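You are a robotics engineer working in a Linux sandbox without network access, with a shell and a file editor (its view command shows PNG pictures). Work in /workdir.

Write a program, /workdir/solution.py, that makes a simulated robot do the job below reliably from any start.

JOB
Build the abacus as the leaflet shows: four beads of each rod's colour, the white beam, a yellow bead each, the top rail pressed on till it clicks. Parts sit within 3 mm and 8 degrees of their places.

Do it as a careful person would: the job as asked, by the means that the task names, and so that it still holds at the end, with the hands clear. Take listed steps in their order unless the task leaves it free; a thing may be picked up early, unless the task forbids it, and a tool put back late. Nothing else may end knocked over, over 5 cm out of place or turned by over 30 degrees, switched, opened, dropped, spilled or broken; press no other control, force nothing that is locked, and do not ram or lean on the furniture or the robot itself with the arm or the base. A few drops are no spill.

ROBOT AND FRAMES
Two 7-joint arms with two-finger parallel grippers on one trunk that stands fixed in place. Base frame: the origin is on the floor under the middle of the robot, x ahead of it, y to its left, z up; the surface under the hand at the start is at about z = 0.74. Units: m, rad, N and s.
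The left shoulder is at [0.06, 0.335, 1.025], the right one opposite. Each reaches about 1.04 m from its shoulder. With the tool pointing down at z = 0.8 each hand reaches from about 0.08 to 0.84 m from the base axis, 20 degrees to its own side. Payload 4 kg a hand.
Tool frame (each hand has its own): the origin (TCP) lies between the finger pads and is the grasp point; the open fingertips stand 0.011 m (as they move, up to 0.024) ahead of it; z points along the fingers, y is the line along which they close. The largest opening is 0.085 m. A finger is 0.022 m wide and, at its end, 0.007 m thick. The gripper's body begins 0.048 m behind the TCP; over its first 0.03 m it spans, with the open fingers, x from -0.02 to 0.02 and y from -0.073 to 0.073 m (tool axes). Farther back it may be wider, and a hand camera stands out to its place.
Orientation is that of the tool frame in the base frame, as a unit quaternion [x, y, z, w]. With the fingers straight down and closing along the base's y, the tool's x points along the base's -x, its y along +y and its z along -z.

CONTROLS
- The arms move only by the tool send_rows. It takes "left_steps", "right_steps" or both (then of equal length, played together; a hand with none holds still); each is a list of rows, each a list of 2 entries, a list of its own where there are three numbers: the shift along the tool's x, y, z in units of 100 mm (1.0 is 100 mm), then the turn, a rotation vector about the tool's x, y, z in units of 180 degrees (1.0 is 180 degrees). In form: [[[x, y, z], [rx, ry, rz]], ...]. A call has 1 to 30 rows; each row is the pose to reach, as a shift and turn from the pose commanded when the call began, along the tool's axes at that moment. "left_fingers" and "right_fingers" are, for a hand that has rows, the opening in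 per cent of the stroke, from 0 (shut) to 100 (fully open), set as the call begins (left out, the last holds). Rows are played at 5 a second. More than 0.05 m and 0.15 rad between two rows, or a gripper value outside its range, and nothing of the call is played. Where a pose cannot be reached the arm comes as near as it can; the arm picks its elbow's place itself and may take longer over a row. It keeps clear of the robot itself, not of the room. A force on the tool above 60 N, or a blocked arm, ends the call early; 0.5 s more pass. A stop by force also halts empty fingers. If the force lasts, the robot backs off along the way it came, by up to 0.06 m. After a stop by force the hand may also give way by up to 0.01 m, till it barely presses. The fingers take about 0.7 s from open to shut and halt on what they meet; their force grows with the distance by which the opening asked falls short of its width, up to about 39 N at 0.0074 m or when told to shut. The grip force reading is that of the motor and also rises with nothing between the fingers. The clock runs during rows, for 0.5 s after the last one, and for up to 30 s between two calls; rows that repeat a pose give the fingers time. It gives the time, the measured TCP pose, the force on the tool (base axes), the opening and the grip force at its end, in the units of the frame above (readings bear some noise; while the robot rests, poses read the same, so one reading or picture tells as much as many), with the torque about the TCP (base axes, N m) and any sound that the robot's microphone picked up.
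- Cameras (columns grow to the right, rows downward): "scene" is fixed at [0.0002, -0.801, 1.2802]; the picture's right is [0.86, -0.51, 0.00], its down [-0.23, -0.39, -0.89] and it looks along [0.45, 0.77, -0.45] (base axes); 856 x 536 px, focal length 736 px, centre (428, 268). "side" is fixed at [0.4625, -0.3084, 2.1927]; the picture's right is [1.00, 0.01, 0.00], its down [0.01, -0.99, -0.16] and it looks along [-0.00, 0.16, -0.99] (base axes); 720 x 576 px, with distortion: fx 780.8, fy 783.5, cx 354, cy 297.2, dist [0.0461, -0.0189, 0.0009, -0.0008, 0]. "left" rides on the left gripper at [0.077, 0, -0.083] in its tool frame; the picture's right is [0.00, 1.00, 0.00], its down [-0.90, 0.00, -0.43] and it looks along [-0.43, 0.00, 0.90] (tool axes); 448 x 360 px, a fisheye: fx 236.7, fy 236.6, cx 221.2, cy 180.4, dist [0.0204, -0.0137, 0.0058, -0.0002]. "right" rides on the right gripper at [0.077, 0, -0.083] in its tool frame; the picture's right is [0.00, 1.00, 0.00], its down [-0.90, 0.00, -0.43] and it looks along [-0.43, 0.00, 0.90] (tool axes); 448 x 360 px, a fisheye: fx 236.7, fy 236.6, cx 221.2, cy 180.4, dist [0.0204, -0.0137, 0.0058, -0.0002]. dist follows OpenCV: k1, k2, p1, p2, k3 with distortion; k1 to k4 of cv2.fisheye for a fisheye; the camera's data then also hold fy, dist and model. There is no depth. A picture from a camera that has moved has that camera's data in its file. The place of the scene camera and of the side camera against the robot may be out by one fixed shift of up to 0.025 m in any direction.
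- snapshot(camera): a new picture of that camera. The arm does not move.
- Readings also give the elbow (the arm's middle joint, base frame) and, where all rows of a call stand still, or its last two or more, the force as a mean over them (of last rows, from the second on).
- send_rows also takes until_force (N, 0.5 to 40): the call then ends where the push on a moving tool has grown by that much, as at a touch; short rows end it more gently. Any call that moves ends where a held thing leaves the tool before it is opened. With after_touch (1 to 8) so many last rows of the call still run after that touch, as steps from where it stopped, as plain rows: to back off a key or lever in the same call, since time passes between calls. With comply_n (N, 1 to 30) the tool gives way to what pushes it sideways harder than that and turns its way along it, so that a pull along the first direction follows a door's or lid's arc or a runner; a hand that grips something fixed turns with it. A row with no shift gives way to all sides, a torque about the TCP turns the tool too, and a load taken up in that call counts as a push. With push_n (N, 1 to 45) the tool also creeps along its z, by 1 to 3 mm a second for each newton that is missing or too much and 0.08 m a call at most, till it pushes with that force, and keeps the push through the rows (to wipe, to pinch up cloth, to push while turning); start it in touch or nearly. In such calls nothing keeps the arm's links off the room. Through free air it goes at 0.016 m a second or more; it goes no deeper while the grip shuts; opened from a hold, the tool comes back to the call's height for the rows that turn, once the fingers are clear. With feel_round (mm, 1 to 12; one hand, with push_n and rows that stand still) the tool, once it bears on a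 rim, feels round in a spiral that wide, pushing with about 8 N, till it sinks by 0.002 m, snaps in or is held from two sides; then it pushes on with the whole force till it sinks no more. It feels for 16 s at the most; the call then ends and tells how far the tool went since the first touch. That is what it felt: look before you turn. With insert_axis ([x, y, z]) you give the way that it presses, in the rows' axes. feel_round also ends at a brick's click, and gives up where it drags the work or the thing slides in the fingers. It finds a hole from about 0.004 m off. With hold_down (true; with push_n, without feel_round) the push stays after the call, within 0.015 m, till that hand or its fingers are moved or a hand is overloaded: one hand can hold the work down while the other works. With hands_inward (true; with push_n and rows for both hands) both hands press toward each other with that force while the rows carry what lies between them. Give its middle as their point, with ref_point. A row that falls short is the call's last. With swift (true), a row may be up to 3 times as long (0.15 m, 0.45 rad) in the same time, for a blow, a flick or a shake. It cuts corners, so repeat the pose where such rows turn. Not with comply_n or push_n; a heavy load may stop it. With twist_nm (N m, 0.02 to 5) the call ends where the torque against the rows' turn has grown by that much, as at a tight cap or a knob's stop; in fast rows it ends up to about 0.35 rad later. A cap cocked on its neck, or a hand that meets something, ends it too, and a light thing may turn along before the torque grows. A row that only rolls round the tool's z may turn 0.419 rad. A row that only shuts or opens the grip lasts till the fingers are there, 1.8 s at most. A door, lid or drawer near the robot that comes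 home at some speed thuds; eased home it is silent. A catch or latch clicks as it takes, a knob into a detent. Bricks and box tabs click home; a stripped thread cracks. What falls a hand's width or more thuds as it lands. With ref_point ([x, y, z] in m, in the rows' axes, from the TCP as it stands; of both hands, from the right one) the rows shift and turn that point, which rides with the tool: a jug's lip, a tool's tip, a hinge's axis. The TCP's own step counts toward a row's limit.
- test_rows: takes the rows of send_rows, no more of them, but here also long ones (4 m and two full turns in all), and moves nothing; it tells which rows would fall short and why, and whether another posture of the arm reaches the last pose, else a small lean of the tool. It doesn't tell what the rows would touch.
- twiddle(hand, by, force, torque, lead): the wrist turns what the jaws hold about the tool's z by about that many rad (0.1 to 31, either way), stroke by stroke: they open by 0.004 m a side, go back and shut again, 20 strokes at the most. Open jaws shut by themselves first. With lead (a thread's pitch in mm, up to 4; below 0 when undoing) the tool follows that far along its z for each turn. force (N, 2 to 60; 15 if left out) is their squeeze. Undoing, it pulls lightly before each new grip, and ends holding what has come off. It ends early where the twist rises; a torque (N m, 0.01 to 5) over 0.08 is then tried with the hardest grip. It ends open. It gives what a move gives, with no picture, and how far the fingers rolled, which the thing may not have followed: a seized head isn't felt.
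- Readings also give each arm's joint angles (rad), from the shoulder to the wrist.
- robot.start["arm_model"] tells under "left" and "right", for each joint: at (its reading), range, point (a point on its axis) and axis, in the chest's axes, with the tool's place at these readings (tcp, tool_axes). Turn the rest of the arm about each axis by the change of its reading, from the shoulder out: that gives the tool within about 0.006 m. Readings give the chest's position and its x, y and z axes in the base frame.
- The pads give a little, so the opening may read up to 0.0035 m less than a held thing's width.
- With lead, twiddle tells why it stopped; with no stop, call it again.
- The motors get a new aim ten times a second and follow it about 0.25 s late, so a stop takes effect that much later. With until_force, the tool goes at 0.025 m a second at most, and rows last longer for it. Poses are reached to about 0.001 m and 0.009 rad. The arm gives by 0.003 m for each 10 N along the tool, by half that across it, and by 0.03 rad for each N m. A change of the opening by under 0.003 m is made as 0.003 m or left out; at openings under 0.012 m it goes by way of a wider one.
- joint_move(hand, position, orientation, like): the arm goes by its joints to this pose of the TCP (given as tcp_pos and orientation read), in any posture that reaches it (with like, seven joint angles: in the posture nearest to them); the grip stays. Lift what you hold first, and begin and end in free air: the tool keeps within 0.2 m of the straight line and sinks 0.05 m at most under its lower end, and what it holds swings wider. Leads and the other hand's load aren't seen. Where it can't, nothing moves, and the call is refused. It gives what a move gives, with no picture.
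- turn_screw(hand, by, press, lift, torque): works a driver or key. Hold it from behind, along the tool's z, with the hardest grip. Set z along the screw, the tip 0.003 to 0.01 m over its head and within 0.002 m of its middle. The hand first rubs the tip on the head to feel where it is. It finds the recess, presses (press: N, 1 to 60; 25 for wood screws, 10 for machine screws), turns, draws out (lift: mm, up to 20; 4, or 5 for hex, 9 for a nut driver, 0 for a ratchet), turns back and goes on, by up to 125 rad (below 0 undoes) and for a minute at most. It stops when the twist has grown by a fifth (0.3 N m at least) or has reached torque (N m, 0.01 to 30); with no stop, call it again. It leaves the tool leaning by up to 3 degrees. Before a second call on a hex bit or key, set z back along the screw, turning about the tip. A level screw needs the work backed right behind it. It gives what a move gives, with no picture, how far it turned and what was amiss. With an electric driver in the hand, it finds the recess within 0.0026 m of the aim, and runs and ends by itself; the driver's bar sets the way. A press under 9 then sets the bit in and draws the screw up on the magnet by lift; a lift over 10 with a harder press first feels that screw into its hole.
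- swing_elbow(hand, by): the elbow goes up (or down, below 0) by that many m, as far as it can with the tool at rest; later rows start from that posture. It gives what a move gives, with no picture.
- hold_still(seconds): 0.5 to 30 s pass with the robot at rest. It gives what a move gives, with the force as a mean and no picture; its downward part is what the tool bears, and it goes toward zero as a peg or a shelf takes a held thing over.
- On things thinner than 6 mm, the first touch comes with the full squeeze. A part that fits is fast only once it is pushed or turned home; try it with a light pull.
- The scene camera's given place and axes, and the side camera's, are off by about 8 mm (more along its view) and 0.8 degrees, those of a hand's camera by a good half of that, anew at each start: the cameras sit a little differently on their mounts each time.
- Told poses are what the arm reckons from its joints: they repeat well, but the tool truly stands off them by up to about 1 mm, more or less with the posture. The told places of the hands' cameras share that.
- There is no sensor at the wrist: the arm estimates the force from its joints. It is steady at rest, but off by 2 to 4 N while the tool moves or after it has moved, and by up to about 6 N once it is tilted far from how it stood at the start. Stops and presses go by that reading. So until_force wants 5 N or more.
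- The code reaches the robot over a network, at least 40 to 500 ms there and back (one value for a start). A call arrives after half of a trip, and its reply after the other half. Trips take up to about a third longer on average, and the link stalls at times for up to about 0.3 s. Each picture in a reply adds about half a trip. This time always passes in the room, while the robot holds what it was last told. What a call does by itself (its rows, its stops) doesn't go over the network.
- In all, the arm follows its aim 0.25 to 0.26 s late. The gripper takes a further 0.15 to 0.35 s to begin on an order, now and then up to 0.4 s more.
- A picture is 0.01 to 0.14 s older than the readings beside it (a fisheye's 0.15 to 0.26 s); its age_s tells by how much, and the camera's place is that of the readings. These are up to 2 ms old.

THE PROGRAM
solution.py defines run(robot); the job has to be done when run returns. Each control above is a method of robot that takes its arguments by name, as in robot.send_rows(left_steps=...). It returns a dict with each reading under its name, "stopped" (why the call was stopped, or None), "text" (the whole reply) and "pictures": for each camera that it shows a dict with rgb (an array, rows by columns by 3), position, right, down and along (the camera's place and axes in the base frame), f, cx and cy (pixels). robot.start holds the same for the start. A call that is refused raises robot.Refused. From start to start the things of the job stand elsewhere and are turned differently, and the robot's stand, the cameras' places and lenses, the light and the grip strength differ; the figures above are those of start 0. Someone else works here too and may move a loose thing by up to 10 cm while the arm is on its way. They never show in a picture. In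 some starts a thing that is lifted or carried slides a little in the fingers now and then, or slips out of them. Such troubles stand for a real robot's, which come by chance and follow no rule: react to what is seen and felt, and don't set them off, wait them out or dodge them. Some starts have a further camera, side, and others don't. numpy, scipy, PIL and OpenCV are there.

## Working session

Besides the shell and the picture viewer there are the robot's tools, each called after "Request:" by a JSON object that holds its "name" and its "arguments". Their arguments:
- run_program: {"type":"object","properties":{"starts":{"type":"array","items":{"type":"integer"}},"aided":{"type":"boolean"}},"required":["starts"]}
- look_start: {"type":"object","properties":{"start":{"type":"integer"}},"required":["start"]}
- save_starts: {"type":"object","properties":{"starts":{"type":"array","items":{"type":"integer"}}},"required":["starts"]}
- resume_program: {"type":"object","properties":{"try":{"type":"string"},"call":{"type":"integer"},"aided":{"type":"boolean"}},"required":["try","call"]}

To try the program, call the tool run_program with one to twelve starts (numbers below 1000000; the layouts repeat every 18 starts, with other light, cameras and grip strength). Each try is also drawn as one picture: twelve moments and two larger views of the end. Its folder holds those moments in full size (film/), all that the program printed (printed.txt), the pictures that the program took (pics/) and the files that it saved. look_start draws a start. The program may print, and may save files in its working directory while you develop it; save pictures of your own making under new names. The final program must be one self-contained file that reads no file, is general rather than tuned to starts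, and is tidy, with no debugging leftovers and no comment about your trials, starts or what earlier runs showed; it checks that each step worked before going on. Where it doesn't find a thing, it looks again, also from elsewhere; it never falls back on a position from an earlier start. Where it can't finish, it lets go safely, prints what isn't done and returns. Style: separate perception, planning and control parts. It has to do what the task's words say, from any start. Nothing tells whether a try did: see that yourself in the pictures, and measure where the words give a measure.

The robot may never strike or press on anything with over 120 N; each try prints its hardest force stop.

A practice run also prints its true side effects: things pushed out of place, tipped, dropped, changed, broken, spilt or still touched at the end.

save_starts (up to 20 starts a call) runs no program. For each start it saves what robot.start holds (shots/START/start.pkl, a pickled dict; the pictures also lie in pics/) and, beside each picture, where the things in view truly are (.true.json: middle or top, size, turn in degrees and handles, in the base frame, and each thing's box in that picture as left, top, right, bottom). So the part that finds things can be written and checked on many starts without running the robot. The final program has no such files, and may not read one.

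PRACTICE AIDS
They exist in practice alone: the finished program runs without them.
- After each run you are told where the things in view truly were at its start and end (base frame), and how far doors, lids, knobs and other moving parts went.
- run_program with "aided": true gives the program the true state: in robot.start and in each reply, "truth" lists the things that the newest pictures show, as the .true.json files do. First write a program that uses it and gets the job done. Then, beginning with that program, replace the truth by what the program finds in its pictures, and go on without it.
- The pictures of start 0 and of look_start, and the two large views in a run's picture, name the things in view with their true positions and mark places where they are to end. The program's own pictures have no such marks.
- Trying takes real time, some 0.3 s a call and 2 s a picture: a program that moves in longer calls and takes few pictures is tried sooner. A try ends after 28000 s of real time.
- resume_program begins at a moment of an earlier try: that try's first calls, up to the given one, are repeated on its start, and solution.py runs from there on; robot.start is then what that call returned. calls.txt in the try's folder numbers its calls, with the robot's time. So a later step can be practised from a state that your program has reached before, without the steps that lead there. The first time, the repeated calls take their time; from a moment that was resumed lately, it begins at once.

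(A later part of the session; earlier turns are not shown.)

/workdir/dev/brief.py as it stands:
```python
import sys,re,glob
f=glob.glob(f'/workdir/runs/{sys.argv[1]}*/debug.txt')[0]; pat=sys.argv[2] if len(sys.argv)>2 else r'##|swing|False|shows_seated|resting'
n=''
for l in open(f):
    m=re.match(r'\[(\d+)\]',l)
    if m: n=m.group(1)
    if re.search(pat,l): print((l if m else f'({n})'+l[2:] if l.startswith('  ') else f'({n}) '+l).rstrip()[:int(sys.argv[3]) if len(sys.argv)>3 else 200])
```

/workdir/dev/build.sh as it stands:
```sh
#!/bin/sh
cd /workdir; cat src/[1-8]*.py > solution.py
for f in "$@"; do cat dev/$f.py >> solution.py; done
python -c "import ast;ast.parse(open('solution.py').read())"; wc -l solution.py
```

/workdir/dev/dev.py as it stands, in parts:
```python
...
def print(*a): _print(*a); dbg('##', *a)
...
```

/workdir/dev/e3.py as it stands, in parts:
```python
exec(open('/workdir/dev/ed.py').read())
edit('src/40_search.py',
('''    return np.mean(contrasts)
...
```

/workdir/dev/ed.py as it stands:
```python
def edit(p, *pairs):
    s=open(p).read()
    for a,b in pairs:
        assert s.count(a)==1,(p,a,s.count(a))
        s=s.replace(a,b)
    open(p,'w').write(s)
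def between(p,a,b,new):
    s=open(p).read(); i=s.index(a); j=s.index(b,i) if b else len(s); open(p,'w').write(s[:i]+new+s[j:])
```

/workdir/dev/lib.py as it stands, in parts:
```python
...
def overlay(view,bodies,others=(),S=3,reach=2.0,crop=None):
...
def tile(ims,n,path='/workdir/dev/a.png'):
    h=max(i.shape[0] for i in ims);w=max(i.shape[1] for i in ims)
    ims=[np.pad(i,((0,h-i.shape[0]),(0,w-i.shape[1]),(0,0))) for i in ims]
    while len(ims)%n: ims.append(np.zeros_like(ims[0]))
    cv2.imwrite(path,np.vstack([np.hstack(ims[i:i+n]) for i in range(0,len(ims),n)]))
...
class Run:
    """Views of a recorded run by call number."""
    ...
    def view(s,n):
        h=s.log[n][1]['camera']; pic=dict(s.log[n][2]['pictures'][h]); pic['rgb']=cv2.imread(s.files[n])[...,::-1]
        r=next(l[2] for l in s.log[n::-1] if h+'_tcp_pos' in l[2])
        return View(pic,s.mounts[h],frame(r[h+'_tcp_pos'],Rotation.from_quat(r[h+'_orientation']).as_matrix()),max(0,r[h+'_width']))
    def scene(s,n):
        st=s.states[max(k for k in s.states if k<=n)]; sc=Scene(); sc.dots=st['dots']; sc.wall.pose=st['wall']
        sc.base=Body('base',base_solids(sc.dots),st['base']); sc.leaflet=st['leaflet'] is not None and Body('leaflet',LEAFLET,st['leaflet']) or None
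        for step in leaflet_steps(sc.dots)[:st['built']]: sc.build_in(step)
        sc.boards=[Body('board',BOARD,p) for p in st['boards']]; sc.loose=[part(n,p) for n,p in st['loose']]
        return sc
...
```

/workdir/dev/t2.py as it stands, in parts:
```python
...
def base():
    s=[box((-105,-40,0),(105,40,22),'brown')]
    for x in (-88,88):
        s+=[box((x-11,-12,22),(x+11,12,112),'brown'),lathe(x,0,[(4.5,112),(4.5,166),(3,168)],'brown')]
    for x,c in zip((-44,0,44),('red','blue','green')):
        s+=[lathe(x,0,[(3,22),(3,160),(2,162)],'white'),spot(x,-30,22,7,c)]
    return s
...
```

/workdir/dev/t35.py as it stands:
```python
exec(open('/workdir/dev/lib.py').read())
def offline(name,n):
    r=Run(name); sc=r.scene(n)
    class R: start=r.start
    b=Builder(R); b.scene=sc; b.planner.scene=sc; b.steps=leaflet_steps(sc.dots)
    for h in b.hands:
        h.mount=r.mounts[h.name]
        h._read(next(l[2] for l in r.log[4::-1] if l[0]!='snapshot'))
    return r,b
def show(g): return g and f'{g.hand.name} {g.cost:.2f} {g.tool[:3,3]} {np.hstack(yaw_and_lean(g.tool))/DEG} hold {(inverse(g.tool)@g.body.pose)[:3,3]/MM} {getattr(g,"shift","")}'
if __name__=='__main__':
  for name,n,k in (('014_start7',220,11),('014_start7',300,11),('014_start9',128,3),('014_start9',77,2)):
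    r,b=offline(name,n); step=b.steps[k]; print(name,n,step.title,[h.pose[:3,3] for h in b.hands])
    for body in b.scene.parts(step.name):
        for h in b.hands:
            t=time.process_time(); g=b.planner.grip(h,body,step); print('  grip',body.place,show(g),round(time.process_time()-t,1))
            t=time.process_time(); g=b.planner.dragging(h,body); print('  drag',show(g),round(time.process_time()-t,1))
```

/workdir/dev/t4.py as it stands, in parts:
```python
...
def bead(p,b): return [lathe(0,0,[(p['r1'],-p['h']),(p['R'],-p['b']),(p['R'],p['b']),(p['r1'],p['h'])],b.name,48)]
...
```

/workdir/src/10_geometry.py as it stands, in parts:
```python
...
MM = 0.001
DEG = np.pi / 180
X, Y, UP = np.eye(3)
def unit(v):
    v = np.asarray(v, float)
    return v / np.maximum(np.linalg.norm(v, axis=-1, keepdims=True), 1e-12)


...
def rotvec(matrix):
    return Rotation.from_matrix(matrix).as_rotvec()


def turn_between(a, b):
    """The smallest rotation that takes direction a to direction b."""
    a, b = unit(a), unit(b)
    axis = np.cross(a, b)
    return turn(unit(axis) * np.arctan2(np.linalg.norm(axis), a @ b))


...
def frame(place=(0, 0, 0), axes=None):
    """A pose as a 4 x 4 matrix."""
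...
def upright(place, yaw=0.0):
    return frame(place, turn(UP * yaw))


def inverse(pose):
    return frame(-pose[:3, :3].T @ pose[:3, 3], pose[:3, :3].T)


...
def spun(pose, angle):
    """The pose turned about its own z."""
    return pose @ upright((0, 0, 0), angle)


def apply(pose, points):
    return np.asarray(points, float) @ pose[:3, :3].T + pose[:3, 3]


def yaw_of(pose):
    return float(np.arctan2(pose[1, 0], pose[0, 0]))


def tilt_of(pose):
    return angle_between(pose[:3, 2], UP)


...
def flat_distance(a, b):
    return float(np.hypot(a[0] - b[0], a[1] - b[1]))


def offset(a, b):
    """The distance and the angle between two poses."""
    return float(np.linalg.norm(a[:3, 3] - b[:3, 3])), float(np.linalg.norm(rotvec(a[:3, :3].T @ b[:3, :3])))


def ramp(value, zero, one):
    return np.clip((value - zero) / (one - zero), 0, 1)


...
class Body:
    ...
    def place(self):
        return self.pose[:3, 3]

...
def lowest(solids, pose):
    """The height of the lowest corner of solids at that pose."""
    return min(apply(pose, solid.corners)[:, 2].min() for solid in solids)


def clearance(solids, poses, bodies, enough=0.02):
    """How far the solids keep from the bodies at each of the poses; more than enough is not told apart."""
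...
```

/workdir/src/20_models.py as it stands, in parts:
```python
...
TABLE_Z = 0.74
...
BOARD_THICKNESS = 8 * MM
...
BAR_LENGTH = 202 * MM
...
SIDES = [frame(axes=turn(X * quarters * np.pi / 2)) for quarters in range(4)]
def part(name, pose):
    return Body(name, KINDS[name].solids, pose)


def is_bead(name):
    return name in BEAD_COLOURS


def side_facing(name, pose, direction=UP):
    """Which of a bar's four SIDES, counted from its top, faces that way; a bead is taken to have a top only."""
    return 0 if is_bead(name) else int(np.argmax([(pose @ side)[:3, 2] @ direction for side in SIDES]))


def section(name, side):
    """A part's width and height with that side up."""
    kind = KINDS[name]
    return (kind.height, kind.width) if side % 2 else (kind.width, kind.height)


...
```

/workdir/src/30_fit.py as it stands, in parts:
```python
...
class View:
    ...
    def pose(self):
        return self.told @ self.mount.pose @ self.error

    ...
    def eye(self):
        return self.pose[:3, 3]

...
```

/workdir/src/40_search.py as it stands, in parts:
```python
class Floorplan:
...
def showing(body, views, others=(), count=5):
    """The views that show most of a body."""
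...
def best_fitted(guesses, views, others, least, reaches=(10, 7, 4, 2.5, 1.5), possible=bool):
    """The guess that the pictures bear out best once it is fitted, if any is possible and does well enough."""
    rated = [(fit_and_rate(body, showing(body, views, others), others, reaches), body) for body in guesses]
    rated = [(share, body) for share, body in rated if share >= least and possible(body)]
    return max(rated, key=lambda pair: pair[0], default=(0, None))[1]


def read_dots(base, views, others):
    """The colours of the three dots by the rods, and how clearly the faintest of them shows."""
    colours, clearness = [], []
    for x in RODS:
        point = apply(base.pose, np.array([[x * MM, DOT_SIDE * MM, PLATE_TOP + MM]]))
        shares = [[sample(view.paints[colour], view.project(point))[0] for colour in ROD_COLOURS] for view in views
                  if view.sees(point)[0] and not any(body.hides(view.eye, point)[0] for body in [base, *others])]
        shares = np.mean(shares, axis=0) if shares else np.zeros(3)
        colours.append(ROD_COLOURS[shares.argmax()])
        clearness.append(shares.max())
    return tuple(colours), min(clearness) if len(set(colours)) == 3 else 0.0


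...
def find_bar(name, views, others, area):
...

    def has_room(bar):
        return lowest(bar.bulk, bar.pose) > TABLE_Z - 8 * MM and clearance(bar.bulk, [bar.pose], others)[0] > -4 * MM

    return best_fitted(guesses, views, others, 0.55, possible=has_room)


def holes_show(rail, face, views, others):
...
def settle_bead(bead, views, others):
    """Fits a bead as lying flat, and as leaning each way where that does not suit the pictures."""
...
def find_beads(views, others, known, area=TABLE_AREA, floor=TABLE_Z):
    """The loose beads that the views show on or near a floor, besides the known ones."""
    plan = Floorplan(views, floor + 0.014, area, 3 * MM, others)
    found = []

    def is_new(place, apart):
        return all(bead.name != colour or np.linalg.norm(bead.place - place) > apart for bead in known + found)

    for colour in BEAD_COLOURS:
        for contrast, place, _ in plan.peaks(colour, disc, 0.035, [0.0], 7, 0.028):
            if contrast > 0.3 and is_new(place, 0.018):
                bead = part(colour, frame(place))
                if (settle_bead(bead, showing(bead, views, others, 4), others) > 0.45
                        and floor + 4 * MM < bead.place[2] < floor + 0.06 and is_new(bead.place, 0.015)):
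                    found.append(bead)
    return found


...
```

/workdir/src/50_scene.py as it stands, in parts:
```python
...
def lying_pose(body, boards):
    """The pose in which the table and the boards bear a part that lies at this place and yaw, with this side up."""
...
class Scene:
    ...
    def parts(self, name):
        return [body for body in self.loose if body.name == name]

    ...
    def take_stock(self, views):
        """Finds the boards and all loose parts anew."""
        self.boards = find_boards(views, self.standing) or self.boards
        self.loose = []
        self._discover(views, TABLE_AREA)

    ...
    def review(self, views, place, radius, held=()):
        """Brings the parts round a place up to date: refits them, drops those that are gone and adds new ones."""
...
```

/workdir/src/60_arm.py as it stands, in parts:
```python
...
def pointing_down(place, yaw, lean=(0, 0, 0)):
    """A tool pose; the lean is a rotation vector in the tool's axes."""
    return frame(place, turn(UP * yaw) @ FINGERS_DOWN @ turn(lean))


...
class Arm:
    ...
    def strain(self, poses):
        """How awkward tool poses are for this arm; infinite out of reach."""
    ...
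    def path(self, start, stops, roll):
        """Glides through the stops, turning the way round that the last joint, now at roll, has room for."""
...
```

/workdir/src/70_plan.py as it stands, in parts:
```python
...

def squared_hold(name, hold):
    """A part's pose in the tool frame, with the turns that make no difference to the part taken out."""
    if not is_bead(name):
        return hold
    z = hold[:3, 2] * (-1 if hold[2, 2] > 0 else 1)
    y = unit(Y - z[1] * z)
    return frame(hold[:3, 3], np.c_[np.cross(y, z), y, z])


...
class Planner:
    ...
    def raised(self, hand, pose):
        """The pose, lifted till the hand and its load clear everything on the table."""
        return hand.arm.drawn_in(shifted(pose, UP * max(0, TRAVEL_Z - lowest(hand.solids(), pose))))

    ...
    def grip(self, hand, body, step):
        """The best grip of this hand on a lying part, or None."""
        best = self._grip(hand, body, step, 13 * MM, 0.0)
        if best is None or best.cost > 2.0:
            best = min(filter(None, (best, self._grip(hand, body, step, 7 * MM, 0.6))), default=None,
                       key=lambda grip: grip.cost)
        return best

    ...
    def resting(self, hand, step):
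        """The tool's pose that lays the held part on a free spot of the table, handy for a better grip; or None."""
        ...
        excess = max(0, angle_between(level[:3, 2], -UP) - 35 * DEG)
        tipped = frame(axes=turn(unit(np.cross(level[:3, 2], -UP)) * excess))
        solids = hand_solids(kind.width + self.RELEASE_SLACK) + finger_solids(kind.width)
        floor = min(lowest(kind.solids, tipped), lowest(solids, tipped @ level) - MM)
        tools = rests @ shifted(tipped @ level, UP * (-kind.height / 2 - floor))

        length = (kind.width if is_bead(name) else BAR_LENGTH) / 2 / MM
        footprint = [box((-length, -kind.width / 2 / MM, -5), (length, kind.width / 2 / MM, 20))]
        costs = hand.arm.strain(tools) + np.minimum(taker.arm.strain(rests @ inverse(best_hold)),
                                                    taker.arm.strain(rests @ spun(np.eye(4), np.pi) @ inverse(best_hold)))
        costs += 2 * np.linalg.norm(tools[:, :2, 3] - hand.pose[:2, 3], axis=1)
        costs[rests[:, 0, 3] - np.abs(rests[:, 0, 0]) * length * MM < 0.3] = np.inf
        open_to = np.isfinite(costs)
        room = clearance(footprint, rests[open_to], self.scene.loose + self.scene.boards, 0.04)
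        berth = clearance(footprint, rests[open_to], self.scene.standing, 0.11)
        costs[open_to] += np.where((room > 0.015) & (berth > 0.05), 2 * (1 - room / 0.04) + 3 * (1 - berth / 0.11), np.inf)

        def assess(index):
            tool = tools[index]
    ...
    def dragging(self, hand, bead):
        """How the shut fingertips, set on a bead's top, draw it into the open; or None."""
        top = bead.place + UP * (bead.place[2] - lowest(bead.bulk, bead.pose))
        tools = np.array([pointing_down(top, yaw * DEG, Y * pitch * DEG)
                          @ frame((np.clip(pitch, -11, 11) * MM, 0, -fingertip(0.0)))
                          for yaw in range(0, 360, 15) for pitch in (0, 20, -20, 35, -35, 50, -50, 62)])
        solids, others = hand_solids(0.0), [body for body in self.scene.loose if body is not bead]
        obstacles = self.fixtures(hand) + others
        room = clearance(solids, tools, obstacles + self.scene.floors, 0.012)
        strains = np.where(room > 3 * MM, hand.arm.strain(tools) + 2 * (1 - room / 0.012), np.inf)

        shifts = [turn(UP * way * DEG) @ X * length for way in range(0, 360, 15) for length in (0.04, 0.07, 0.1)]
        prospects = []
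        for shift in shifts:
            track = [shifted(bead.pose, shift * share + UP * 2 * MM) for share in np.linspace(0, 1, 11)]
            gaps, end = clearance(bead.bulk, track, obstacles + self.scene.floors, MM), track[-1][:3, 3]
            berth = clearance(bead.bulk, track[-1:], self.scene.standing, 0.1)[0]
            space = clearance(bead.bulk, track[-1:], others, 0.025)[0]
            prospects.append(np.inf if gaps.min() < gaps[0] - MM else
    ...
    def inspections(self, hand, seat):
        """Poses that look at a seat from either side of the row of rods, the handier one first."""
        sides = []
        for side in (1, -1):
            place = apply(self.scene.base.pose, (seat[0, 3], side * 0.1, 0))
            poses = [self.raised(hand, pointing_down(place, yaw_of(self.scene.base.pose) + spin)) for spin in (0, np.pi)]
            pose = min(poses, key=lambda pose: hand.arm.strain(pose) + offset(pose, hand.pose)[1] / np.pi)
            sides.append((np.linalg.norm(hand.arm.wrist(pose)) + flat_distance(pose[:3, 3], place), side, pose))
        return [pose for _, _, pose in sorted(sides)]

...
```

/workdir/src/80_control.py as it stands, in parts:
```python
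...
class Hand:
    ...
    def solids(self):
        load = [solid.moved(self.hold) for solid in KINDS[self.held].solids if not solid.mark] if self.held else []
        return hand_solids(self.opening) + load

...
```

```bash
cd /workdir && timeout 550 python dev/t50.py 2>&1 | tail -50; python dev/brief.py 020_start24 | tail -40
```

```text
[ 0.83 -0.32  0.75] [array([0.67, 0.29, 0.74]), array([ 0.66, -0.26,  0.74])]
0 [None, None, None, None, None]
-2 [None, None, None, None, None]
2 [None, None, None, None, None]
5 [None, None, None, None, None]
10 [None, None, None, None, None]
reach 0
floors 0
floors 0
[[-0.08  0.94  0.32  0.83]
 [-1.   -0.08 -0.03 -0.32]
 [ 0.   -0.32  0.95  0.75]
 [ 0.    0.    0.    1.  ]] 0
[('rail', array([[-0.08,  0.95,  0.32,  0.83],
       [-1.  , -0.08, -0.03, -0.32],
       [ 0.  , -0.32,  0.95,  0.75],
       [ 0.  ,  0.  ,  0.  ,  1.  ]])), ('green', array([[ 0.99, -0.04,  0.12,  0.62],
       [-0.04,  0.76,  0.64, -0.01],
       [-0.12, -0.64,  0.76,  0.76],
       [ 0.  ,  0.  ,  0.  ,  1.  ]]))]
[2] swing_elbow left 0 {} t 3.2 [0.488, 0.2369, 1.0597] q [0.11, 0.32, -0.14, 1.44, 0.04, 1.39, 2.89] ey 0.3211 w 0.0853 F [-0.2, 0.4, 1.2] []
[4] swing_elbow right 0 {} t 13.5 [0.4339, -0.1519, 1.1087] q [0.03, 0.29, -0.57, 1.37, 0.16, 1.53, 2.55] ey -0.3331 w 0.0853 F [-0.3, 0.1, 0.7] []
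(62)  shows_seated 0.0s red bead 1 True 1.0
(78)  shows_seated 0.0s red bead 2 True 1.0
(96)  shows_seated 0.0s red bead 3 True 1.0
(111)  shows_seated 0.0s red bead 4 True 0.97
(126)  shows_seated 0.0s blue bead 1 True 0.97
(141)  shows_seated 0.0s blue bead 2 True 1.0
(157)  shows_seated 0.0s blue bead 3 True 1.0
(175)  shows_seated 0.0s blue bead 4 True 1.0
(191)  shows_seated 0.0s green bead 1 True 1.0
(206)  shows_seated 0.0s green bead 2 True 1.0
(221)  shows_seated 0.0s green bead 3 True 1.0
(237)  shows_seated 0.0s green bead 4 True 0.98
(254)  shows_seated 0.0s white beam True [318.77   1.  ]
(270)  shows_seated 0.0s yellow bead on the red rod True 0.55
(286)  shows_seated 0.0s yellow bead on the blue rod True 0.66
(302)  shows_seated 0.0s yellow bead on the green rod True 0.71
(302) ## top rail: none that a hand can grip is known, looking again.
(355) ## top rail: it slipped out of the right hand.
[384] swing_elbow right 0 {} t 967.8 [0.5669, -0.2327, 1.0121] q [-0.02, 0.94, 0.26, 0.77, -0.73, 2.05, 0.81] ey -0.3441 w 0.0272 F [4.0, 0.3, 0.7] []
[387] swing_elbow right 0 {} t 972.1 [0.567, -0.2324, 1.0598] q [-0.23, 0.96, -0.46, 0.63, -0.3, 2.05, 0.49] ey -0.416 w 0.0272 F [0.7, 0.9, 0.8] []
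(402)  shows_seated 0.0s top rail True [891.78   0.62]
(403) ## The abacus is built.
```

```bash
cd /workdir && cp -r src src_v3 && python - <<'E'
import sys
sys.path.insert(0,'dev')
from ed import *
between('src/50_scene.py','def lying_pose(body, boards):','class Scene:','''def lying_pose(body, boards):
    """The pose in which the table and the boards bear a part that lies at this place and yaw, with this side up.

    Whether it just reaches onto a board's edge or just misses it is decided by the pose that it has now.
    """
    side = side_facing(body.name, body.pose)
    width, height = section(body.name, side)
    level = upright(body.place * [1, 1, 0], yaw_of(body.pose))
    length, width = (0.013, 0.013) if is_bead(body.name) else (BAR_LENGTH, width)
    foot = np.array(list(itertools.product(np.linspace(-length, length, 41), np.linspace(-width, width, 14), [0]))) / 2

    def borne(margin):
        floor = np.full(len(foot), TABLE_Z)
        for board in boards:
            on_board = np.abs(apply(inverse(board.pose) @ level, foot)[:, :2]) < board.solids[0].high[:2] + margin
            floor[on_board.all(axis=1)] = TABLE_Z + BOARD_THICKNESS
        z, along, across = linprog([1, 0, 0], -np.c_[np.ones(len(foot)), foot[:, :2]], -floor, bounds=(None, None)).x
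        normal = unit([-along, -across, 1])
        return level @ frame(UP * (z + height / 2 / normal[2]), turn_between(UP, normal)) @ inverse(SIDES[side])

    def misfit(pose):
        return np.abs(foot @ ((pose - body.pose) @ SIDES[side])[2, :3] + pose[2, 3] - body.place[2]).mean()

    return min((borne(margin * MM) for margin in (0, -2.5, 2.5)), key=misfit)


''')
E
sed -n 14,48p src/50_scene.py
cat > dev/t52.py <<'E'
exec(open('/workdir/dev/t35.py').read().split("if __name__")[0])
r,b=offline('020_start24',302); step=b.steps[-1]; h=b.hands[1]
print(r.snaps[:24])
first=[r.view(n) for n in r.snaps[:20]]
sc=r.scene(60); sc.take_stock(first)
rail=sc.parts('rail')[0]; print('survey',rail.pose.round(3))
for views in ([242],[348],[350],[348,350]):
    sc=r.scene(302); sc.loose=[part('rail',rail.pose)]
    sc.review([r.view(n) for n in views],rail.place,0.1)
    for body in sc.parts('rail'):
        b.scene=b.planner.scene=sc
        print(views,body.place/MM,tilt_of(body.pose)/DEG,show(b.planner.grip(h,body,step)))
E
timeout 550 python dev/t52.py
```

```text
def lying_pose(body, boards):
    """The pose in which the table and the boards bear a part that lies at this place and yaw, with this side up.

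    Whether it just reaches onto a board's edge or just misses it is decided by the pose that it has now.
    """
    side = side_facing(body.name, body.pose)
    width, height = section(body.name, side)
    level = upright(body.place * [1, 1, 0], yaw_of(body.pose))
    length, width = (0.013, 0.013) if is_bead(body.name) else (BAR_LENGTH, width)
    foot = np.array(list(itertools.product(np.linspace(-length, length, 41), np.linspace(-width, width, 14), [0]))) / 2

    def borne(margin):
        floor = np.full(len(foot), TABLE_Z)
        for board in boards:
            on_board = np.abs(apply(inverse(board.pose) @ level, foot)[:, :2]) < board.solids[0].high[:2] + margin
            floor[on_board.all(axis=1)] = TABLE_Z + BOARD_THICKNESS
        z, along, across = linprog([1, 0, 0], -np.c_[np.ones(len(foot)), foot[:, :2]], -floor, bounds=(None, None)).x
        normal = unit([-along, -across, 1])
        return level @ frame(UP * (z + height / 2 / normal[2]), turn_between(UP, normal)) @ inverse(SIDES[side])

    def misfit(pose):
        return np.abs(foot @ ((pose - body.pose) @ SIDES[side])[2, :3] + pose[2, 3] - body.place[2]).mean()

    return min((borne(margin * MM) for margin in (0, -2.5, 2.5)), key=misfit)


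class Scene:
    """What is known of the table, kept up to date from the hands' pictures."""

    NEAREST_WALL = 0.55

    def __init__(self):
        self.table = Body("table", TABLE, frame(UP * TABLE_Z))
[7, 9, 11, 13, 15, 17, 20, 22, 24, 26, 28, 30, 32, 34, 36, 38, 41, 43, 45, 47, 49, 51, 53, 57]
survey [[-0.08  1.   -0.    0.83]
 [-1.   -0.08  0.   -0.32]
 [ 0.    0.    1.    0.75]
 [ 0.    0.    0.    1.  ]]
[242] [ 829.53 -316.25  747.84] 1.4503569017316456 right 12.33 [ 0.82 -0.4   0.77] [ 82.82  12.67 -10.88   0.  ] hold [-83.14   3.67  39.93] 
[348] [ 829.73 -315.8   749.  ] 0.00018905448205259215 right 11.14 [ 0.82 -0.4   0.77] [85.23 12.   -0.    0.  ] hold [-85.     0.    21.14] 
[350] [ 829.02 -317.85  749.  ] 0.00020383924029451536 right 11.54 [ 0.82 -0.4   0.77] [84.94 12.   -0.    0.  ] hold [-85.    -0.    21.14] 
[348, 350] [ 829.11 -317.67  749.  ] 0.0002904135875163912 right 11.58 [ 0.82 -0.4   0.77] [84.96 12.   -0.    0.  ] hold [-85.    -0.    21.14] 
```

```bash
cd /workdir && python - <<'E'
import sys
sys.path.insert(0,'dev')
from ed import *
edit('src/40_search.py',
('''def read_dots(base, views, others):''','''def has_room(body, others):
    """Whether a fitted part is, within the fit's errors, above the table and outside the other things."""
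    return lowest(body.bulk, body.pose) > TABLE_Z - 8 * MM and clearance(body.bulk, [body.pose], others)[0] > -4 * MM


def read_dots(base, views, others):'''),
('''
    def has_room(bar):
        return lowest(bar.bulk, bar.pose) > TABLE_Z - 8 * MM and clearance(bar.bulk, [bar.pose], others)[0] > -4 * MM

    return best_fitted(guesses, views, others, 0.55, possible=has_room)
''','''    return best_fitted(guesses, views, others, 0.55, possible=lambda bar: has_room(bar, others))
'''),
('''                if (settle_bead(bead, showing(bead, views, others, 4), others) > 0.45
                        and floor + 4 * MM < bead.place[2] < floor + 0.06 and is_new(bead.place, 0.015)):
''','''                if (settle_bead(bead, showing(bead, views, others, 4), others) > 0.45 and has_room(bead, others)
                        and floor + 4 * MM < bead.place[2] < floor + 0.06 and is_new(bead.place, 0.026)):
'''))
E
cat dev/t40.py; python dev/t51.py 020; python dev/t51.py 016
```

```text
"""Runs the first perception offline on recorded surveys."""
exec(open('/workdir/dev/lib.py').read())
full='full' in sys.argv
for d in sorted(glob.glob('/workdir/runs/'+sys.argv[1]+'*')):
    r=Run(os.path.basename(d)); r.mounts={'left':Mount(),'right':Mount()}; start=int(d.split('start')[1])
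    views=[r.view(n) for n in r.snaps[:12]]; sc=Scene(); t=time.process_time()
    ok=sc.place_base(views)
    if not ok: print(os.path.basename(d),'NO BASE'); continue
    sc.place_room(views); T=truth(start); tb=[x for x in T if 'base' in x['name']][0]
    L=sc.leaflet
    print(os.path.basename(d),'base',((sc.base.place[:2]-tb['centre'][:2])/MM).round(1),round(match(sc.base,showing(sc.base,views,[],8))[1],2),'leaflet',L and (L.place.round(3).tolist(),round(yaw_of(L.pose)/DEG,1),round(match(L,showing(L,views))[1],2)),'wall',sc.wall.place[1].round(3),end=' ')
    if full:
        views+=[r.view(n) for n in r.snaps[12:20]]; sc.calibrate(views); sc.place_room(views); sc.take_stock(views)
        errs=[min([np.linalg.norm(b.place-x['centre']) for b in sc.parts(x['name'].split()[0])] or [1]) for x in T if 'bead' in x['name']]
        print('beads',sum(is_bead(b.name) for b in sc.loose),'worst',round(max(errs)/MM,1),'bars',[(b.name,round(match(b,showing(b,views,sc.standing),sc.standing)[1],2),side_facing(b.name,b.pose)) for b in sc.loose if not is_bead(b.name)],'boards',len(sc.boards),end=' ')
    print(round(time.process_time()-t),'s',flush=True)
020_start18
     84 green [ 44. -39.  17.] tilt 39 gap -17
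     84 surplus green [array([510., 185., 757.]), array([ 582., -294.,  757.]), array([ 373., -266.,  749.]), array([ 584., -431.,  754.]), array([552.,   7., 757.])]
     206 blue [-6.  2. 42.] tilt 84 gap -20
     206 green [42.  2. 39.] tilt 4 gap -17
     206 surplus blue [array([562., -56., 781.])]
020_start19
     132 surplus blue [array([788., 119., 757.]), array([416., 206., 749.]), array([627., 257., 757.]), array([431., 209., 758.])]
     225 surplus yellow [array([528., 337., 757.]), array([784., 374., 752.]), array([ 451., -393.,  749.]), array([ 465., -406.,  756.])]
020_start20
     193 surplus green [array([545., 284., 749.]), array([ 685., -204.,  757.]), array([ 490., -314.,  749.]), array([ 508., -308.,  760.])]
020_start21
     209 rail [-94. 329.  22.] tilt 12 gap 20
020_start22
020_start23
     100 surplus blue [array([819., 280., 757.]), array([465., 137., 749.]), array([652., 277., 757.]), array([ 444., -221.,  749.]), array([ 461., -208.,  758.])]
020_start24
     212 green [ 45. -38.  16.] tilt 41 gap -18
     212 surplus green [array([ 528., -196.,  757.]), array([365., 364., 749.]), array([617., -14., 756.])]
     242 rail [ 341. -255.   15.] tilt 18 gap 20
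     366 red [-32.  -7.  43.] tilt 28 gap -12
     366 blue [ 12. -10.  43.] tilt 27 gap -12
     366 green [51. -6. 43.] tilt 31 gap -13
     366 surplus red [array([555.,  40., 783.])]
     366 surplus blue [array([596.,  23., 783.])]
020_start33
     84 surplus blue [array([404., 348., 749.]), array([606., 347., 757.]), array([682., 322., 757.]), array([ 408., -120.,  749.]), array([419., 343., 757.])]
016_start11
     198 green [ 45. -39.  15.] tilt 41 gap -17
     198 surplus green [array([ 610., -195.,  757.]), array([ 531., -180.,  757.]), array([511., 306., 753.]), array([660.,  -8., 755.])]
     213 blue [  1. -41.  19.] tilt 34 gap -16
     213 surplus blue [array([617.,   2., 759.])]
016_start12
     84 green [ 42. -39.  17.] tilt 33 gap -18
     84 surplus green [array([ 604., -447.,  749.]), array([481., 145., 757.]), array([ 332., -241.,  749.]), array([ 582., -296.,  757.]), array([498., -30., 757.])]
     134 surplus yellow [array([570., 264., 757.]), array([384., 155., 749.]), array([ 419., -227.,  749.]), array([397., 170., 759.])]
     181 rail [-241.  165.   15.] tilt 7 gap 20
     197 blue [  1. -46.  20.] tilt 33 gap -12
     197 surplus blue [array([540., -35., 760.])]
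016_start13
     82 surplus green [array([419., 265., 749.]), array([ 584., -280.,  757.]), array([ 582., -194.,  757.]), array([ 460., -117.,  753.]), array([435., 275., 757.])]
016_start14
016_start15
016_start16
     53 green [ 45. -37.  16.] tilt 29 gap -21
     53 surplus green [array([383., 196., 749.]), array([ 585., -431.,  757.]), array([ 726., -406.,  757.]), array([ 354., -344.,  749.]), array([ 604., -109.,  756.])]
     290 red [-39. -20.  40.] tilt 32 gap -12
     290 surplus red [array([ 523., -137.,  780.])]
016_start17
016_start9
     67 green [ 45. -42.  16.] tilt 40 gap -15
     67 surplus green [array([563., 170., 757.]), array([ 624., -313.,  757.]), array([ 475., -180.,  749.]), array([ 641., -206.,  757.]), array([629.,  85., 756.])]
     147 red [-45. -41.  17.] tilt 40 gap -15
     147 blue [ -2. -43.  19.] tilt 39 gap -13
     147 surplus blue [array([741., 202., 757.]), array([ 390., -151.,  749.]), array([667.,  60., 759.])]
     147 surplus red [array([701.,  33., 757.])]
```

```bash
cd /workdir && cat > dev/t53.py <<'E'
exec(open('/workdir/dev/lib.py').read())
for name,ns in (('020_start21',[209]),('016_start12',[84,134,181,197]),('020_start18',[84]),('020_start19',[132,225]),('020_start20',[193]),('020_start23',[100]),('020_start33',[84]),('020_start24',[212,242])):
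    r=Run(name)
    for n in ns:
        prev=max(k for k in r.snaps if k<n); v=r.view(prev); sc=r.scene(prev)
        tip=v.hand.place+v.hand.pose[:3,2]*0.1
        target=min(sc.loose,key=lambda b:flat_distance(b.place,tip))
        before=Counter(b.name for b in sc.loose)
        sc.review([v],target.place,0.1)
        print(name,n,'added',Counter(b.name for b in sc.loose)-before,'lost',before-Counter(b.name for b in sc.loose),[(b.name,round(tilt_of(b.pose)/DEG,1)) for b in sc.loose if not is_bead(b.name)])
E
(timeout 560 python dev/t40.py 020 full > /tmp/t40.txt 2>&1 &) ; timeout 550 python dev/t53.py; sleep 200; cat /tmp/t40.txt
```

```text
020_start21 209 added Counter() lost Counter() [('beam', 0.0), ('rail', 11.2)]
016_start12 84 added Counter() lost Counter() [('beam', 0.0), ('rail', 0.0)]
016_start12 134 added Counter() lost Counter() [('beam', 0.0), ('rail', 0.0)]
016_start12 181 added Counter() lost Counter() [('beam', 0.0), ('rail', 0.0)]
016_start12 197 added Counter() lost Counter() [('beam', 0.0), ('rail', 7.1)]
020_start18 84 added Counter() lost Counter() [('beam', 0.0), ('rail', 0.0)]
020_start19 132 added Counter() lost Counter() [('beam', 0.0), ('rail', 0.0)]
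020_start19 225 added Counter() lost Counter() [('beam', 0.0), ('rail', 0.0)]
020_start20 193 added Counter() lost Counter() [('beam', 0.0), ('rail', 0.0)]
020_start23 100 added Counter() lost Counter() [('beam', 0.0), ('rail', 0.0)]
020_start33 84 added Counter() lost Counter() [('beam', 0.0), ('rail', 0.0)]
020_start24 212 added Counter() lost Counter() [('beam', 0.0), ('rail', 0.0)]
020_start24 242 added Counter() lost Counter() [('beam', 0.0), ('rail', 0.0)]
020_start18 base [-0.1  0.3] 0.9 leaflet ([0.781, -0.037, 0.745], 0.0, np.float64(0.89)) wall 0.57 beads 15 worst 1.4 bars [('beam', np.float64(1.0), 0), ('rail', np.float64(0.93), 0)] boards 2 77 s
020_start19 base [-0.1  0. ] 0.91 leaflet ([0.823, -0.03, 0.746], 0.0, np.float64(1.0)) wall 0.57 beads 15 worst 3.5 bars [('beam', np.float64(1.0), 0), ('rail', np.float64(0.97), 0)] boards 2 74 s
020_start20 base [-0.3  0.3] 0.89 leaflet ([0.871, 0.021, 0.747], 0.2, np.float64(1.0)) wall 0.62 beads 15 worst 1.3 bars [('beam', np.float64(1.0), 0), ('rail', np.float64(0.99), 0)] boards 2 73 s
```

```bash
cd /workdir && cat > dev/t54.py <<'E'
exec(open('/workdir/dev/lib.py').read())
ims=[]
for name,n in (('020_start21',209),('016_start12',197)):
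    r=Run(name)
    last=None
    for k in sorted(r.states):
        for nm,p in r.states[k]['loose']:
            if nm=='rail':
                if last is None or offset(last,p)[0]>0.0005 or offset(last,p)[1]>0.01: print(name,k,p[:3,3]/MM,np.round(rotvec(turn_between(UP,p[:3,2]))/DEG,1),round(yaw_of(p)/DEG,1))
                last=p
    prev=max(k for k in r.snaps if k<n); v=r.view(prev); sc=r.scene(prev)
    ims.append(overlay(v,sc.parts('rail')+sc.boards,[sc.base],S=2))
tile(ims,2)
E
python dev/t54.py; cat /tmp/t40.txt | tail -5
```

```text
020_start21 49 [ 752.09 -283.7   757.  ] [-0.  0.  0.] -86.4
020_start21 51 [ 752.85 -284.23  757.  ] [-0.  0.  0.] -86.5
020_start21 209 [ 750.88 -285.88  761.29] [-0.7 11.9  0. ] -86.4
020_start21 222 [ 753.95 -283.74  757.  ] [-0. -0.  0.] -86.3
020_start21 226 [ 753.44 -284.21  757.  ] [-0. -0.  0.] -86.4
020_start21 239 [ 753.31 -285.18  757.  ] [-0.  0.  0.] -86.4
020_start21 302 [ 752.07 -284.84  757.  ] [0. 0. 0.] -85.9
020_start21 304 [ 753.35 -284.63  757.  ] [0. 0. 0.] -86.5
016_start12 49 [ 720.14 -299.93  757.  ] [0. 0. 0.] -91.9
016_start12 181 [ 719.37 -299.7   755.39] [-0.6  7.   0. ] -92.1
016_start12 211 [ 719.96 -300.32  757.  ] [-0.  0.  0.] -91.8
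016_start12 213 [ 720.13 -299.85  757.  ] [-0.  0.  0.] -92.1
016_start12 243 [ 719.91 -299.65  757.  ] [0. 0. 0.] -92.0
016_start12 304 [ 720.69 -299.15  757.  ] [-0. -0.  0.] -91.7
016_start12 306 [ 720.67 -299.75  757.  ] [ 0. -0.  0.] -91.8
020_start18 base [-0.1  0.3] 0.9 leaflet ([0.781, -0.037, 0.745], 0.0, np.float64(0.89)) wall 0.57 beads 15 worst 1.4 bars [('beam', np.float64(1.0), 0), ('rail', np.float64(0.93), 0)] boards 2 77 s
020_start19 base [-0.1  0. ] 0.91 leaflet ([0.823, -0.03, 0.746], 0.0, np.float64(1.0)) wall 0.57 beads 15 worst 3.5 bars [('beam', np.float64(1.0), 0), ('rail', np.float64(0.97), 0)] boards 2 74 s
020_start20 base [-0.3  0.3] 0.89 leaflet ([0.871, 0.021, 0.747], 0.2, np.float64(1.0)) wall 0.62 beads 15 worst 1.3 bars [('beam', np.float64(1.0), 0), ('rail', np.float64(0.99), 0)] boards 2 73 s
```

View /workdir/dev/a.png

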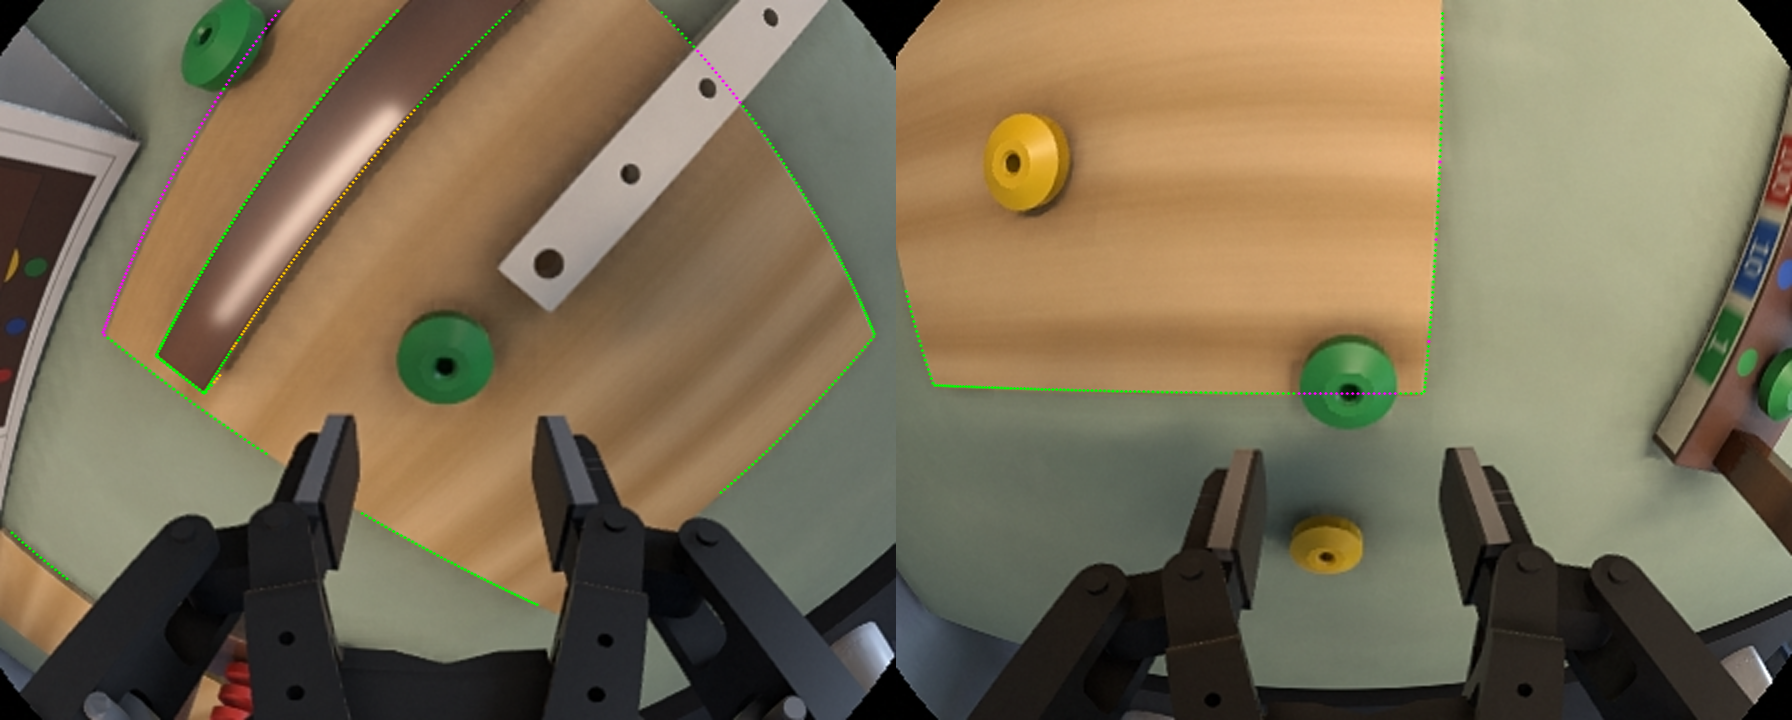

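```bash
cd /workdir && awk 'length>120 {print FILENAME": "FNR": "length": "$0}' src/*.py; cat /tmp/t40.txt | tail -5; cat dev/dev.py
```

```text
src/30_fit.py: 74: 124:     usual_value, usual_greenness = (np.median(value[bare]), np.median(greenness[bare])) if bare.sum() > 2000 else (0.5, 0.1)
src/70_plan.py: 140: 124:         costs += np.where((room > MM) & (berth > 4 * MM), 3 * (1 - room / 0.008) ** 2 + 2 * (1 - berth / 0.02) ** 2, np.inf)
src/70_plan.py: 173: 121:         tools = self.scene.base.pose @ step.seat @ np.array([upright((0, 0, 0), spin) for spin in spins]) @ inverse(hold)
src/70_plan.py: 223: 122:                                                     taker.arm.strain(rests @ spun(np.eye(4), np.pi) @ inverse(best_hold)))
src/70_plan.py: 229: 123:         costs[open_to] += np.where((room > 0.015) & (berth > 0.05), 2 * (1 - room / 0.04) + 3 * (1 - berth / 0.11), np.inf)
src/70_plan.py: 315: 121:             poses = [self.raised(hand, pointing_down(place, yaw_of(self.scene.base.pose) + spin)) for spin in (0, np.pi)]
020_start18 base [-0.1  0.3] 0.9 leaflet ([0.781, -0.037, 0.745], 0.0, np.float64(0.89)) wall 0.57 beads 15 worst 1.4 bars [('beam', np.float64(1.0), 0), ('rail', np.float64(0.93), 0)] boards 2 77 s
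020_start19 base [-0.1  0. ] 0.91 leaflet ([0.823, -0.03, 0.746], 0.0, np.float64(1.0)) wall 0.57 beads 15 worst 3.5 bars [('beam', np.float64(1.0), 0), ('rail', np.float64(0.97), 0)] boards 2 74 s
020_start20 base [-0.3  0.3] 0.89 leaflet ([0.871, 0.021, 0.747], 0.2, np.float64(1.0)) wall 0.62 beads 15 worst 1.3 bars [('beam', np.float64(1.0), 0), ('rail', np.float64(0.99), 0)] boards 2 73 s
020_start21 base [-1.6 -0.4] 0.9 leaflet ([0.821, -0.03, 0.746], -0.0, np.float64(0.99)) wall 0.565 beads 15 worst 1.6 bars [('beam', np.float64(1.0), 0), ('rail', np.float64(0.95), 0)] boards 2 78 s


# ---- development only ----
import pickle, time, traceback
np.set_printoptions(precision=3, suppress=True, linewidth=200)
LOG = []; DBG = open('debug.txt', 'w'); _print = print
def dbg(*a): _print(*a, file=DBG, flush=True)
def print(*a): _print(*a); dbg('##', *a)
class Recorder:
    def __init__(s, robot): s.robot, s.start, s.Refused, s.n = robot, robot.start, robot.Refused, 0; LOG.append(('start', {}, robot.start))
    def __getattr__(s, name):
        def call(**kw):
            r = getattr(s.robot, name)(**kw); s.n += 1; LOG.append((name, kw, r))
            if name != 'snapshot':
                h = kw.get('hand') or ('left' if 'left_steps' in kw else 'right')
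                dbg(f'[{s.n}]', name, h, len(kw.get(h + '_steps', ())), {k: v for k, v in kw.items() if k.endswith(('fingers', 'force', '_n'))}, 't', r['clock'], r[h + '_tcp_pos'], 'q', np.round(r[h + '_joint angles'], 2).tolist(), 'ey', r[h + '_elbow'][1], 'w', r[h + '_width'], 'F', r[h + '_force'],
                    [l[:90] for l in r['text'].split('\n') if not l.startswith(('left', 'right', 'chest', 'clock', 'stops so'))])
            else:
                dbg(f'[{s.n}] snap', kw['camera']); sc = BUILDER[0].scene
                if sc.base: STATES[s.n] = dict(dots=sc.dots, wall=sc.wall.pose, base=sc.base.pose, leaflet=sc.leaflet and sc.leaflet.pose, built=len(sc.built), boards=[b.pose for b in sc.boards], loose=[(b.name, b.pose) for b in sc.loose], mounts={h.name: h.mount.pose for h in BUILDER[0].hands}, holds={h.name: (h.held, h.hold) for h in BUILDER[0].hands})
            return r
        return call
def _pose(p): return f'{(p[:3, 3] / MM).round(1)} yaw {yaw_of(p) / DEG:.1f} tilt {tilt_of(p) / DEG:.1f}'
def _after(owner, name, say):
    old = getattr(owner, name) if not isinstance(owner, dict) else owner[name]
    def new(*a, **k):
        t = time.process_time(); r = old(*a, **k); dbg('   ', name, f'{time.process_time() - t:.1f}s', say(r, *a)); return r
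    if isinstance(owner, dict): owner[name] = new
    else: setattr(owner, name, new)
_after(Scene, 'take_stock', lambda r, s, v: ''.join(f'\n      {b.name} {_pose(b.pose)}' for b in s.standing + [s.wall] + s.boards + s.loose))
_after(Scene, 'calibrate', lambda r, s, v: [((m.pose[:3, 3] / MM).round(1), (rotvec(m.pose[:3, :3]) / DEG).round(2)) for m in {id(x.mount): x.mount for x in v}.values()])
_after(Scene, 'check_base', lambda r, s, v, o=(): f'{r} {_pose(s.base.pose)} {np.round(match(s.base, [v], list(o) + s.standing[1:]), 2)}')
_after(Scene, 'review', lambda r, s, v, p, *a: f'n={len(s.loose)} ' + '; '.join(f'{b.name} {_pose(b.pose)}' for b in s.loose if flat_distance(b.place, p) < 0.02))
_after(Scene, 'shows_seated', lambda r, s, st, v: f'{st.title} {r} {np.round(bead_shows(part(st.name, s.base.pose @ st.seat), v, [s.base] + s.loose) if is_bead(st.name) else match(part(st.name, s.base.pose @ st.seat), [v], [s.base]), 2)}')
_after(globals(), 'find_in_hand', lambda r, b, v, o: f'{r:.2f} {(apply(inverse(v[0].hand.pose), b.place) / MM).round(1)} axis {(v[0].hand.pose[:3, :3].T @ b.pose[:3, 2] / DEG).round(1)[:2]} {_pose(b.pose)}')
_after(Builder, 'choose_grip', lambda g, *a: f'{g.hand.name} cost {g.cost:.2f} open {g.opening:.3f} {g.body.name} {_pose(g.body.pose)} yaw/lean {np.round(np.hstack(yaw_and_lean(g.tool)) / DEG)} hold {(inverse(g.tool) @ g.body.pose)[:3, 3].round(4) / MM} {((inverse(g.tool) @ g.body.pose)[:2, 2] / DEG).round()}')
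_after(Builder, 'line_up', lambda p, *a: p and f'cost {p.cost:.2f} lift {p.lift / MM:.0f} yaw/lean {np.round(np.hstack(yaw_and_lean(p.tool)) / DEG)}')
_after(Scene, 'still_there', lambda r, s, b, v: f'{r} {_pose(b.pose)} {np.round(match(b, [v], s.obstacles(b)), 2)}')
_after(Planner, 'resting', lambda p, *a: p is not None and _pose(p))
BUILDER = []; STATES = {}; _init = Builder.__init__
def _new_init(self, robot): _init(self, robot); BUILDER.append(self)
Builder.__init__ = _new_init
_run = run
def run(robot):
    try: _run(Recorder(robot))
    except Exception: dbg(traceback.format_exc()); raise
    finally:
        for _, _, r in LOG[1:]:
            for p in r.get('pictures', {}).values(): p['rgb'] = None
        pickle.dump(LOG, open('log.pkl', 'wb')); pickle.dump(STATES, open('states.pkl', 'wb'))
_after(Scene, 'search', lambda r, s, v, p, *a: f'n={len(s.loose)} ' + '; '.join(f'{b.name} {_pose(b.pose)}' for b in s.loose if flat_distance(b.place, p) < 0.25))
_after(Planner, 'handover', lambda p, *a: p and f'{p.cost:.2f} {_pose(p.offer)} taking {_pose(p.taking)}')
_after(globals(), 'holes_show', lambda r, b, f, v, o: f'{f} {r:.2f}')
_after(Planner, 'dragging', lambda g, *a: g and f'{g.hand.name} {g.cost:.2f} {_pose(g.body.pose)} {np.round(np.hstack(yaw_and_lean(g.tool)) / DEG)} {g.shift}')
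```

```bash
cd /workdir && python - <<'E'
import sys
sys.path.insert(0,'dev')
from ed import *
edit('src/30_fit.py',
('''    usual_value, usual_greenness = (np.median(value[bare]), np.median(greenness[bare])) if bare.sum() > 2000 else (0.5, 0.1)
''','''    usual_value, usual_greenness = 0.5, 0.1
    if bare.sum() > 2000:
        usual_value, usual_greenness = np.median(value[bare]), np.median(greenness[bare])
'''))
edit('src/70_plan.py',
('''def squared_hold(name, hold):''','''def crowding(gaps, least, ample):
    """The cost of passing by something at these gaps: infinite up to the least, none from an ample one on."""
    return np.where(gaps > least, ramp(gaps, ample, 0), np.inf)


def squared_hold(name, hold):'''),
('''        costs += np.where((room > MM) & (berth > 4 * MM), 3 * (1 - room / 0.008) ** 2 + 2 * (1 - berth / 0.02) ** 2, np.inf)
''','''        costs += 3 * crowding(room, MM, 0.008) ** 2 + 2 * crowding(berth, 4 * MM, 0.02) ** 2
'''),
('''        tools = self.scene.base.pose @ step.seat @ np.array([upright((0, 0, 0), spin) for spin in spins]) @ inverse(hold)
''','''        tools = self.scene.base.pose @ np.array([spun(step.seat, spin) for spin in spins]) @ inverse(hold)
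'''),
('''        costs = hand.arm.strain(tools) + np.minimum(taker.arm.strain(rests @ inverse(best_hold)),
                                                    taker.arm.strain(rests @ spun(np.eye(4), np.pi) @ inverse(best_hold)))
''','''        regrips = np.array([spun(rests, spin) @ inverse(best_hold) for spin in (0, np.pi)])
        costs = hand.arm.strain(tools) + taker.arm.strain(regrips).min(0)
'''),
('''        costs[open_to] += np.where((room > 0.015) & (berth > 0.05), 2 * (1 - room / 0.04) + 3 * (1 - berth / 0.11), np.inf)
''','''        costs[open_to] += 2 * crowding(room, 0.015, 0.04) + 3 * crowding(berth, 0.05, 0.11)
'''),
('''        strains = np.where(room > 3 * MM, hand.arm.strain(tools) + 2 * (1 - room / 0.012), np.inf)
''','''        strains = hand.arm.strain(tools) + 2 * crowding(room, 3 * MM, 0.012)
'''),
('''        sides = []
        for side in (1, -1):
            place = apply(self.scene.base.pose, (seat[0, 3], side * 0.1, 0))
            poses = [self.raised(hand, pointing_down(place, yaw_of(self.scene.base.pose) + spin)) for spin in (0, np.pi)]
''','''        base, sides = self.scene.base.pose, []
        for side in (1, -1):
            place = apply(base, (seat[0, 3], side * 0.1, 0))
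            poses = [self.raised(hand, pointing_down(place, yaw_of(base) + spin)) for spin in (0, np.pi)]
'''))
E
awk 'length>120 {print FILENAME": "FNR": "length}' src/*.py
cat > dev/t55.py <<'E'
exec(open('/workdir/dev/t35.py').read().split("if __name__")[0])
for name,n,k in (('020_start24',60,0),('020_start19',240,12),('014_start9',128,3)):
    r,b=offline(name,n); step=b.steps[k]
    for body in b.scene.parts(step.name)[:2]:
        for h in b.hands:
            g=b.planner.grip(h,body,step); print('  grip',show(g))
            if is_bead(step.name): print('  drag',show(b.planner.dragging(h,body)))
            if g:
                h.held,h.hold=body.name,squared_hold(body.name,inverse(g.tool)@body.pose)
                t=b.planner.resting(h,step); print('  rest',t is not None and t[:3,3],[p[:3,3] for p in b.planner.inspections(h,step.seat)]); h.held=None
E
python dev/t55.py > /tmp/new.txt; mv src src_new; cp -r src_v3 src; python dev/t55.py > /tmp/old.txt; rm -r src; mv src_new src; diff /tmp/old.txt /tmp/new.txt && wc -l /tmp/new.txt; cat /tmp/t40.txt | tail -4
```

```text
21 /tmp/new.txt
020_start18 base [-0.1  0.3] 0.9 leaflet ([0.781, -0.037, 0.745], 0.0, np.float64(0.89)) wall 0.57 beads 15 worst 1.4 bars [('beam', np.float64(1.0), 0), ('rail', np.float64(0.93), 0)] boards 2 77 s
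020_start19 base [-0.1  0. ] 0.91 leaflet ([0.823, -0.03, 0.746], 0.0, np.float64(1.0)) wall 0.57 beads 15 worst 3.5 bars [('beam', np.float64(1.0), 0), ('rail', np.float64(0.97), 0)] boards 2 74 s
020_start20 base [-0.3  0.3] 0.89 leaflet ([0.871, 0.021, 0.747], 0.2, np.float64(1.0)) wall 0.62 beads 15 worst 1.3 bars [('beam', np.float64(1.0), 0), ('rail', np.float64(0.99), 0)] boards 2 73 s
020_start21 base [-1.6 -0.4] 0.9 leaflet ([0.821, -0.03, 0.746], -0.0, np.float64(0.99)) wall 0.565 beads 15 worst 1.6 bars [('beam', np.float64(1.0), 0), ('rail', np.float64(0.95), 0)] boards 2 78 s
```

```bash
cd /workdir && sh dev/build.sh dev
```

```text
2094 solution.py
```

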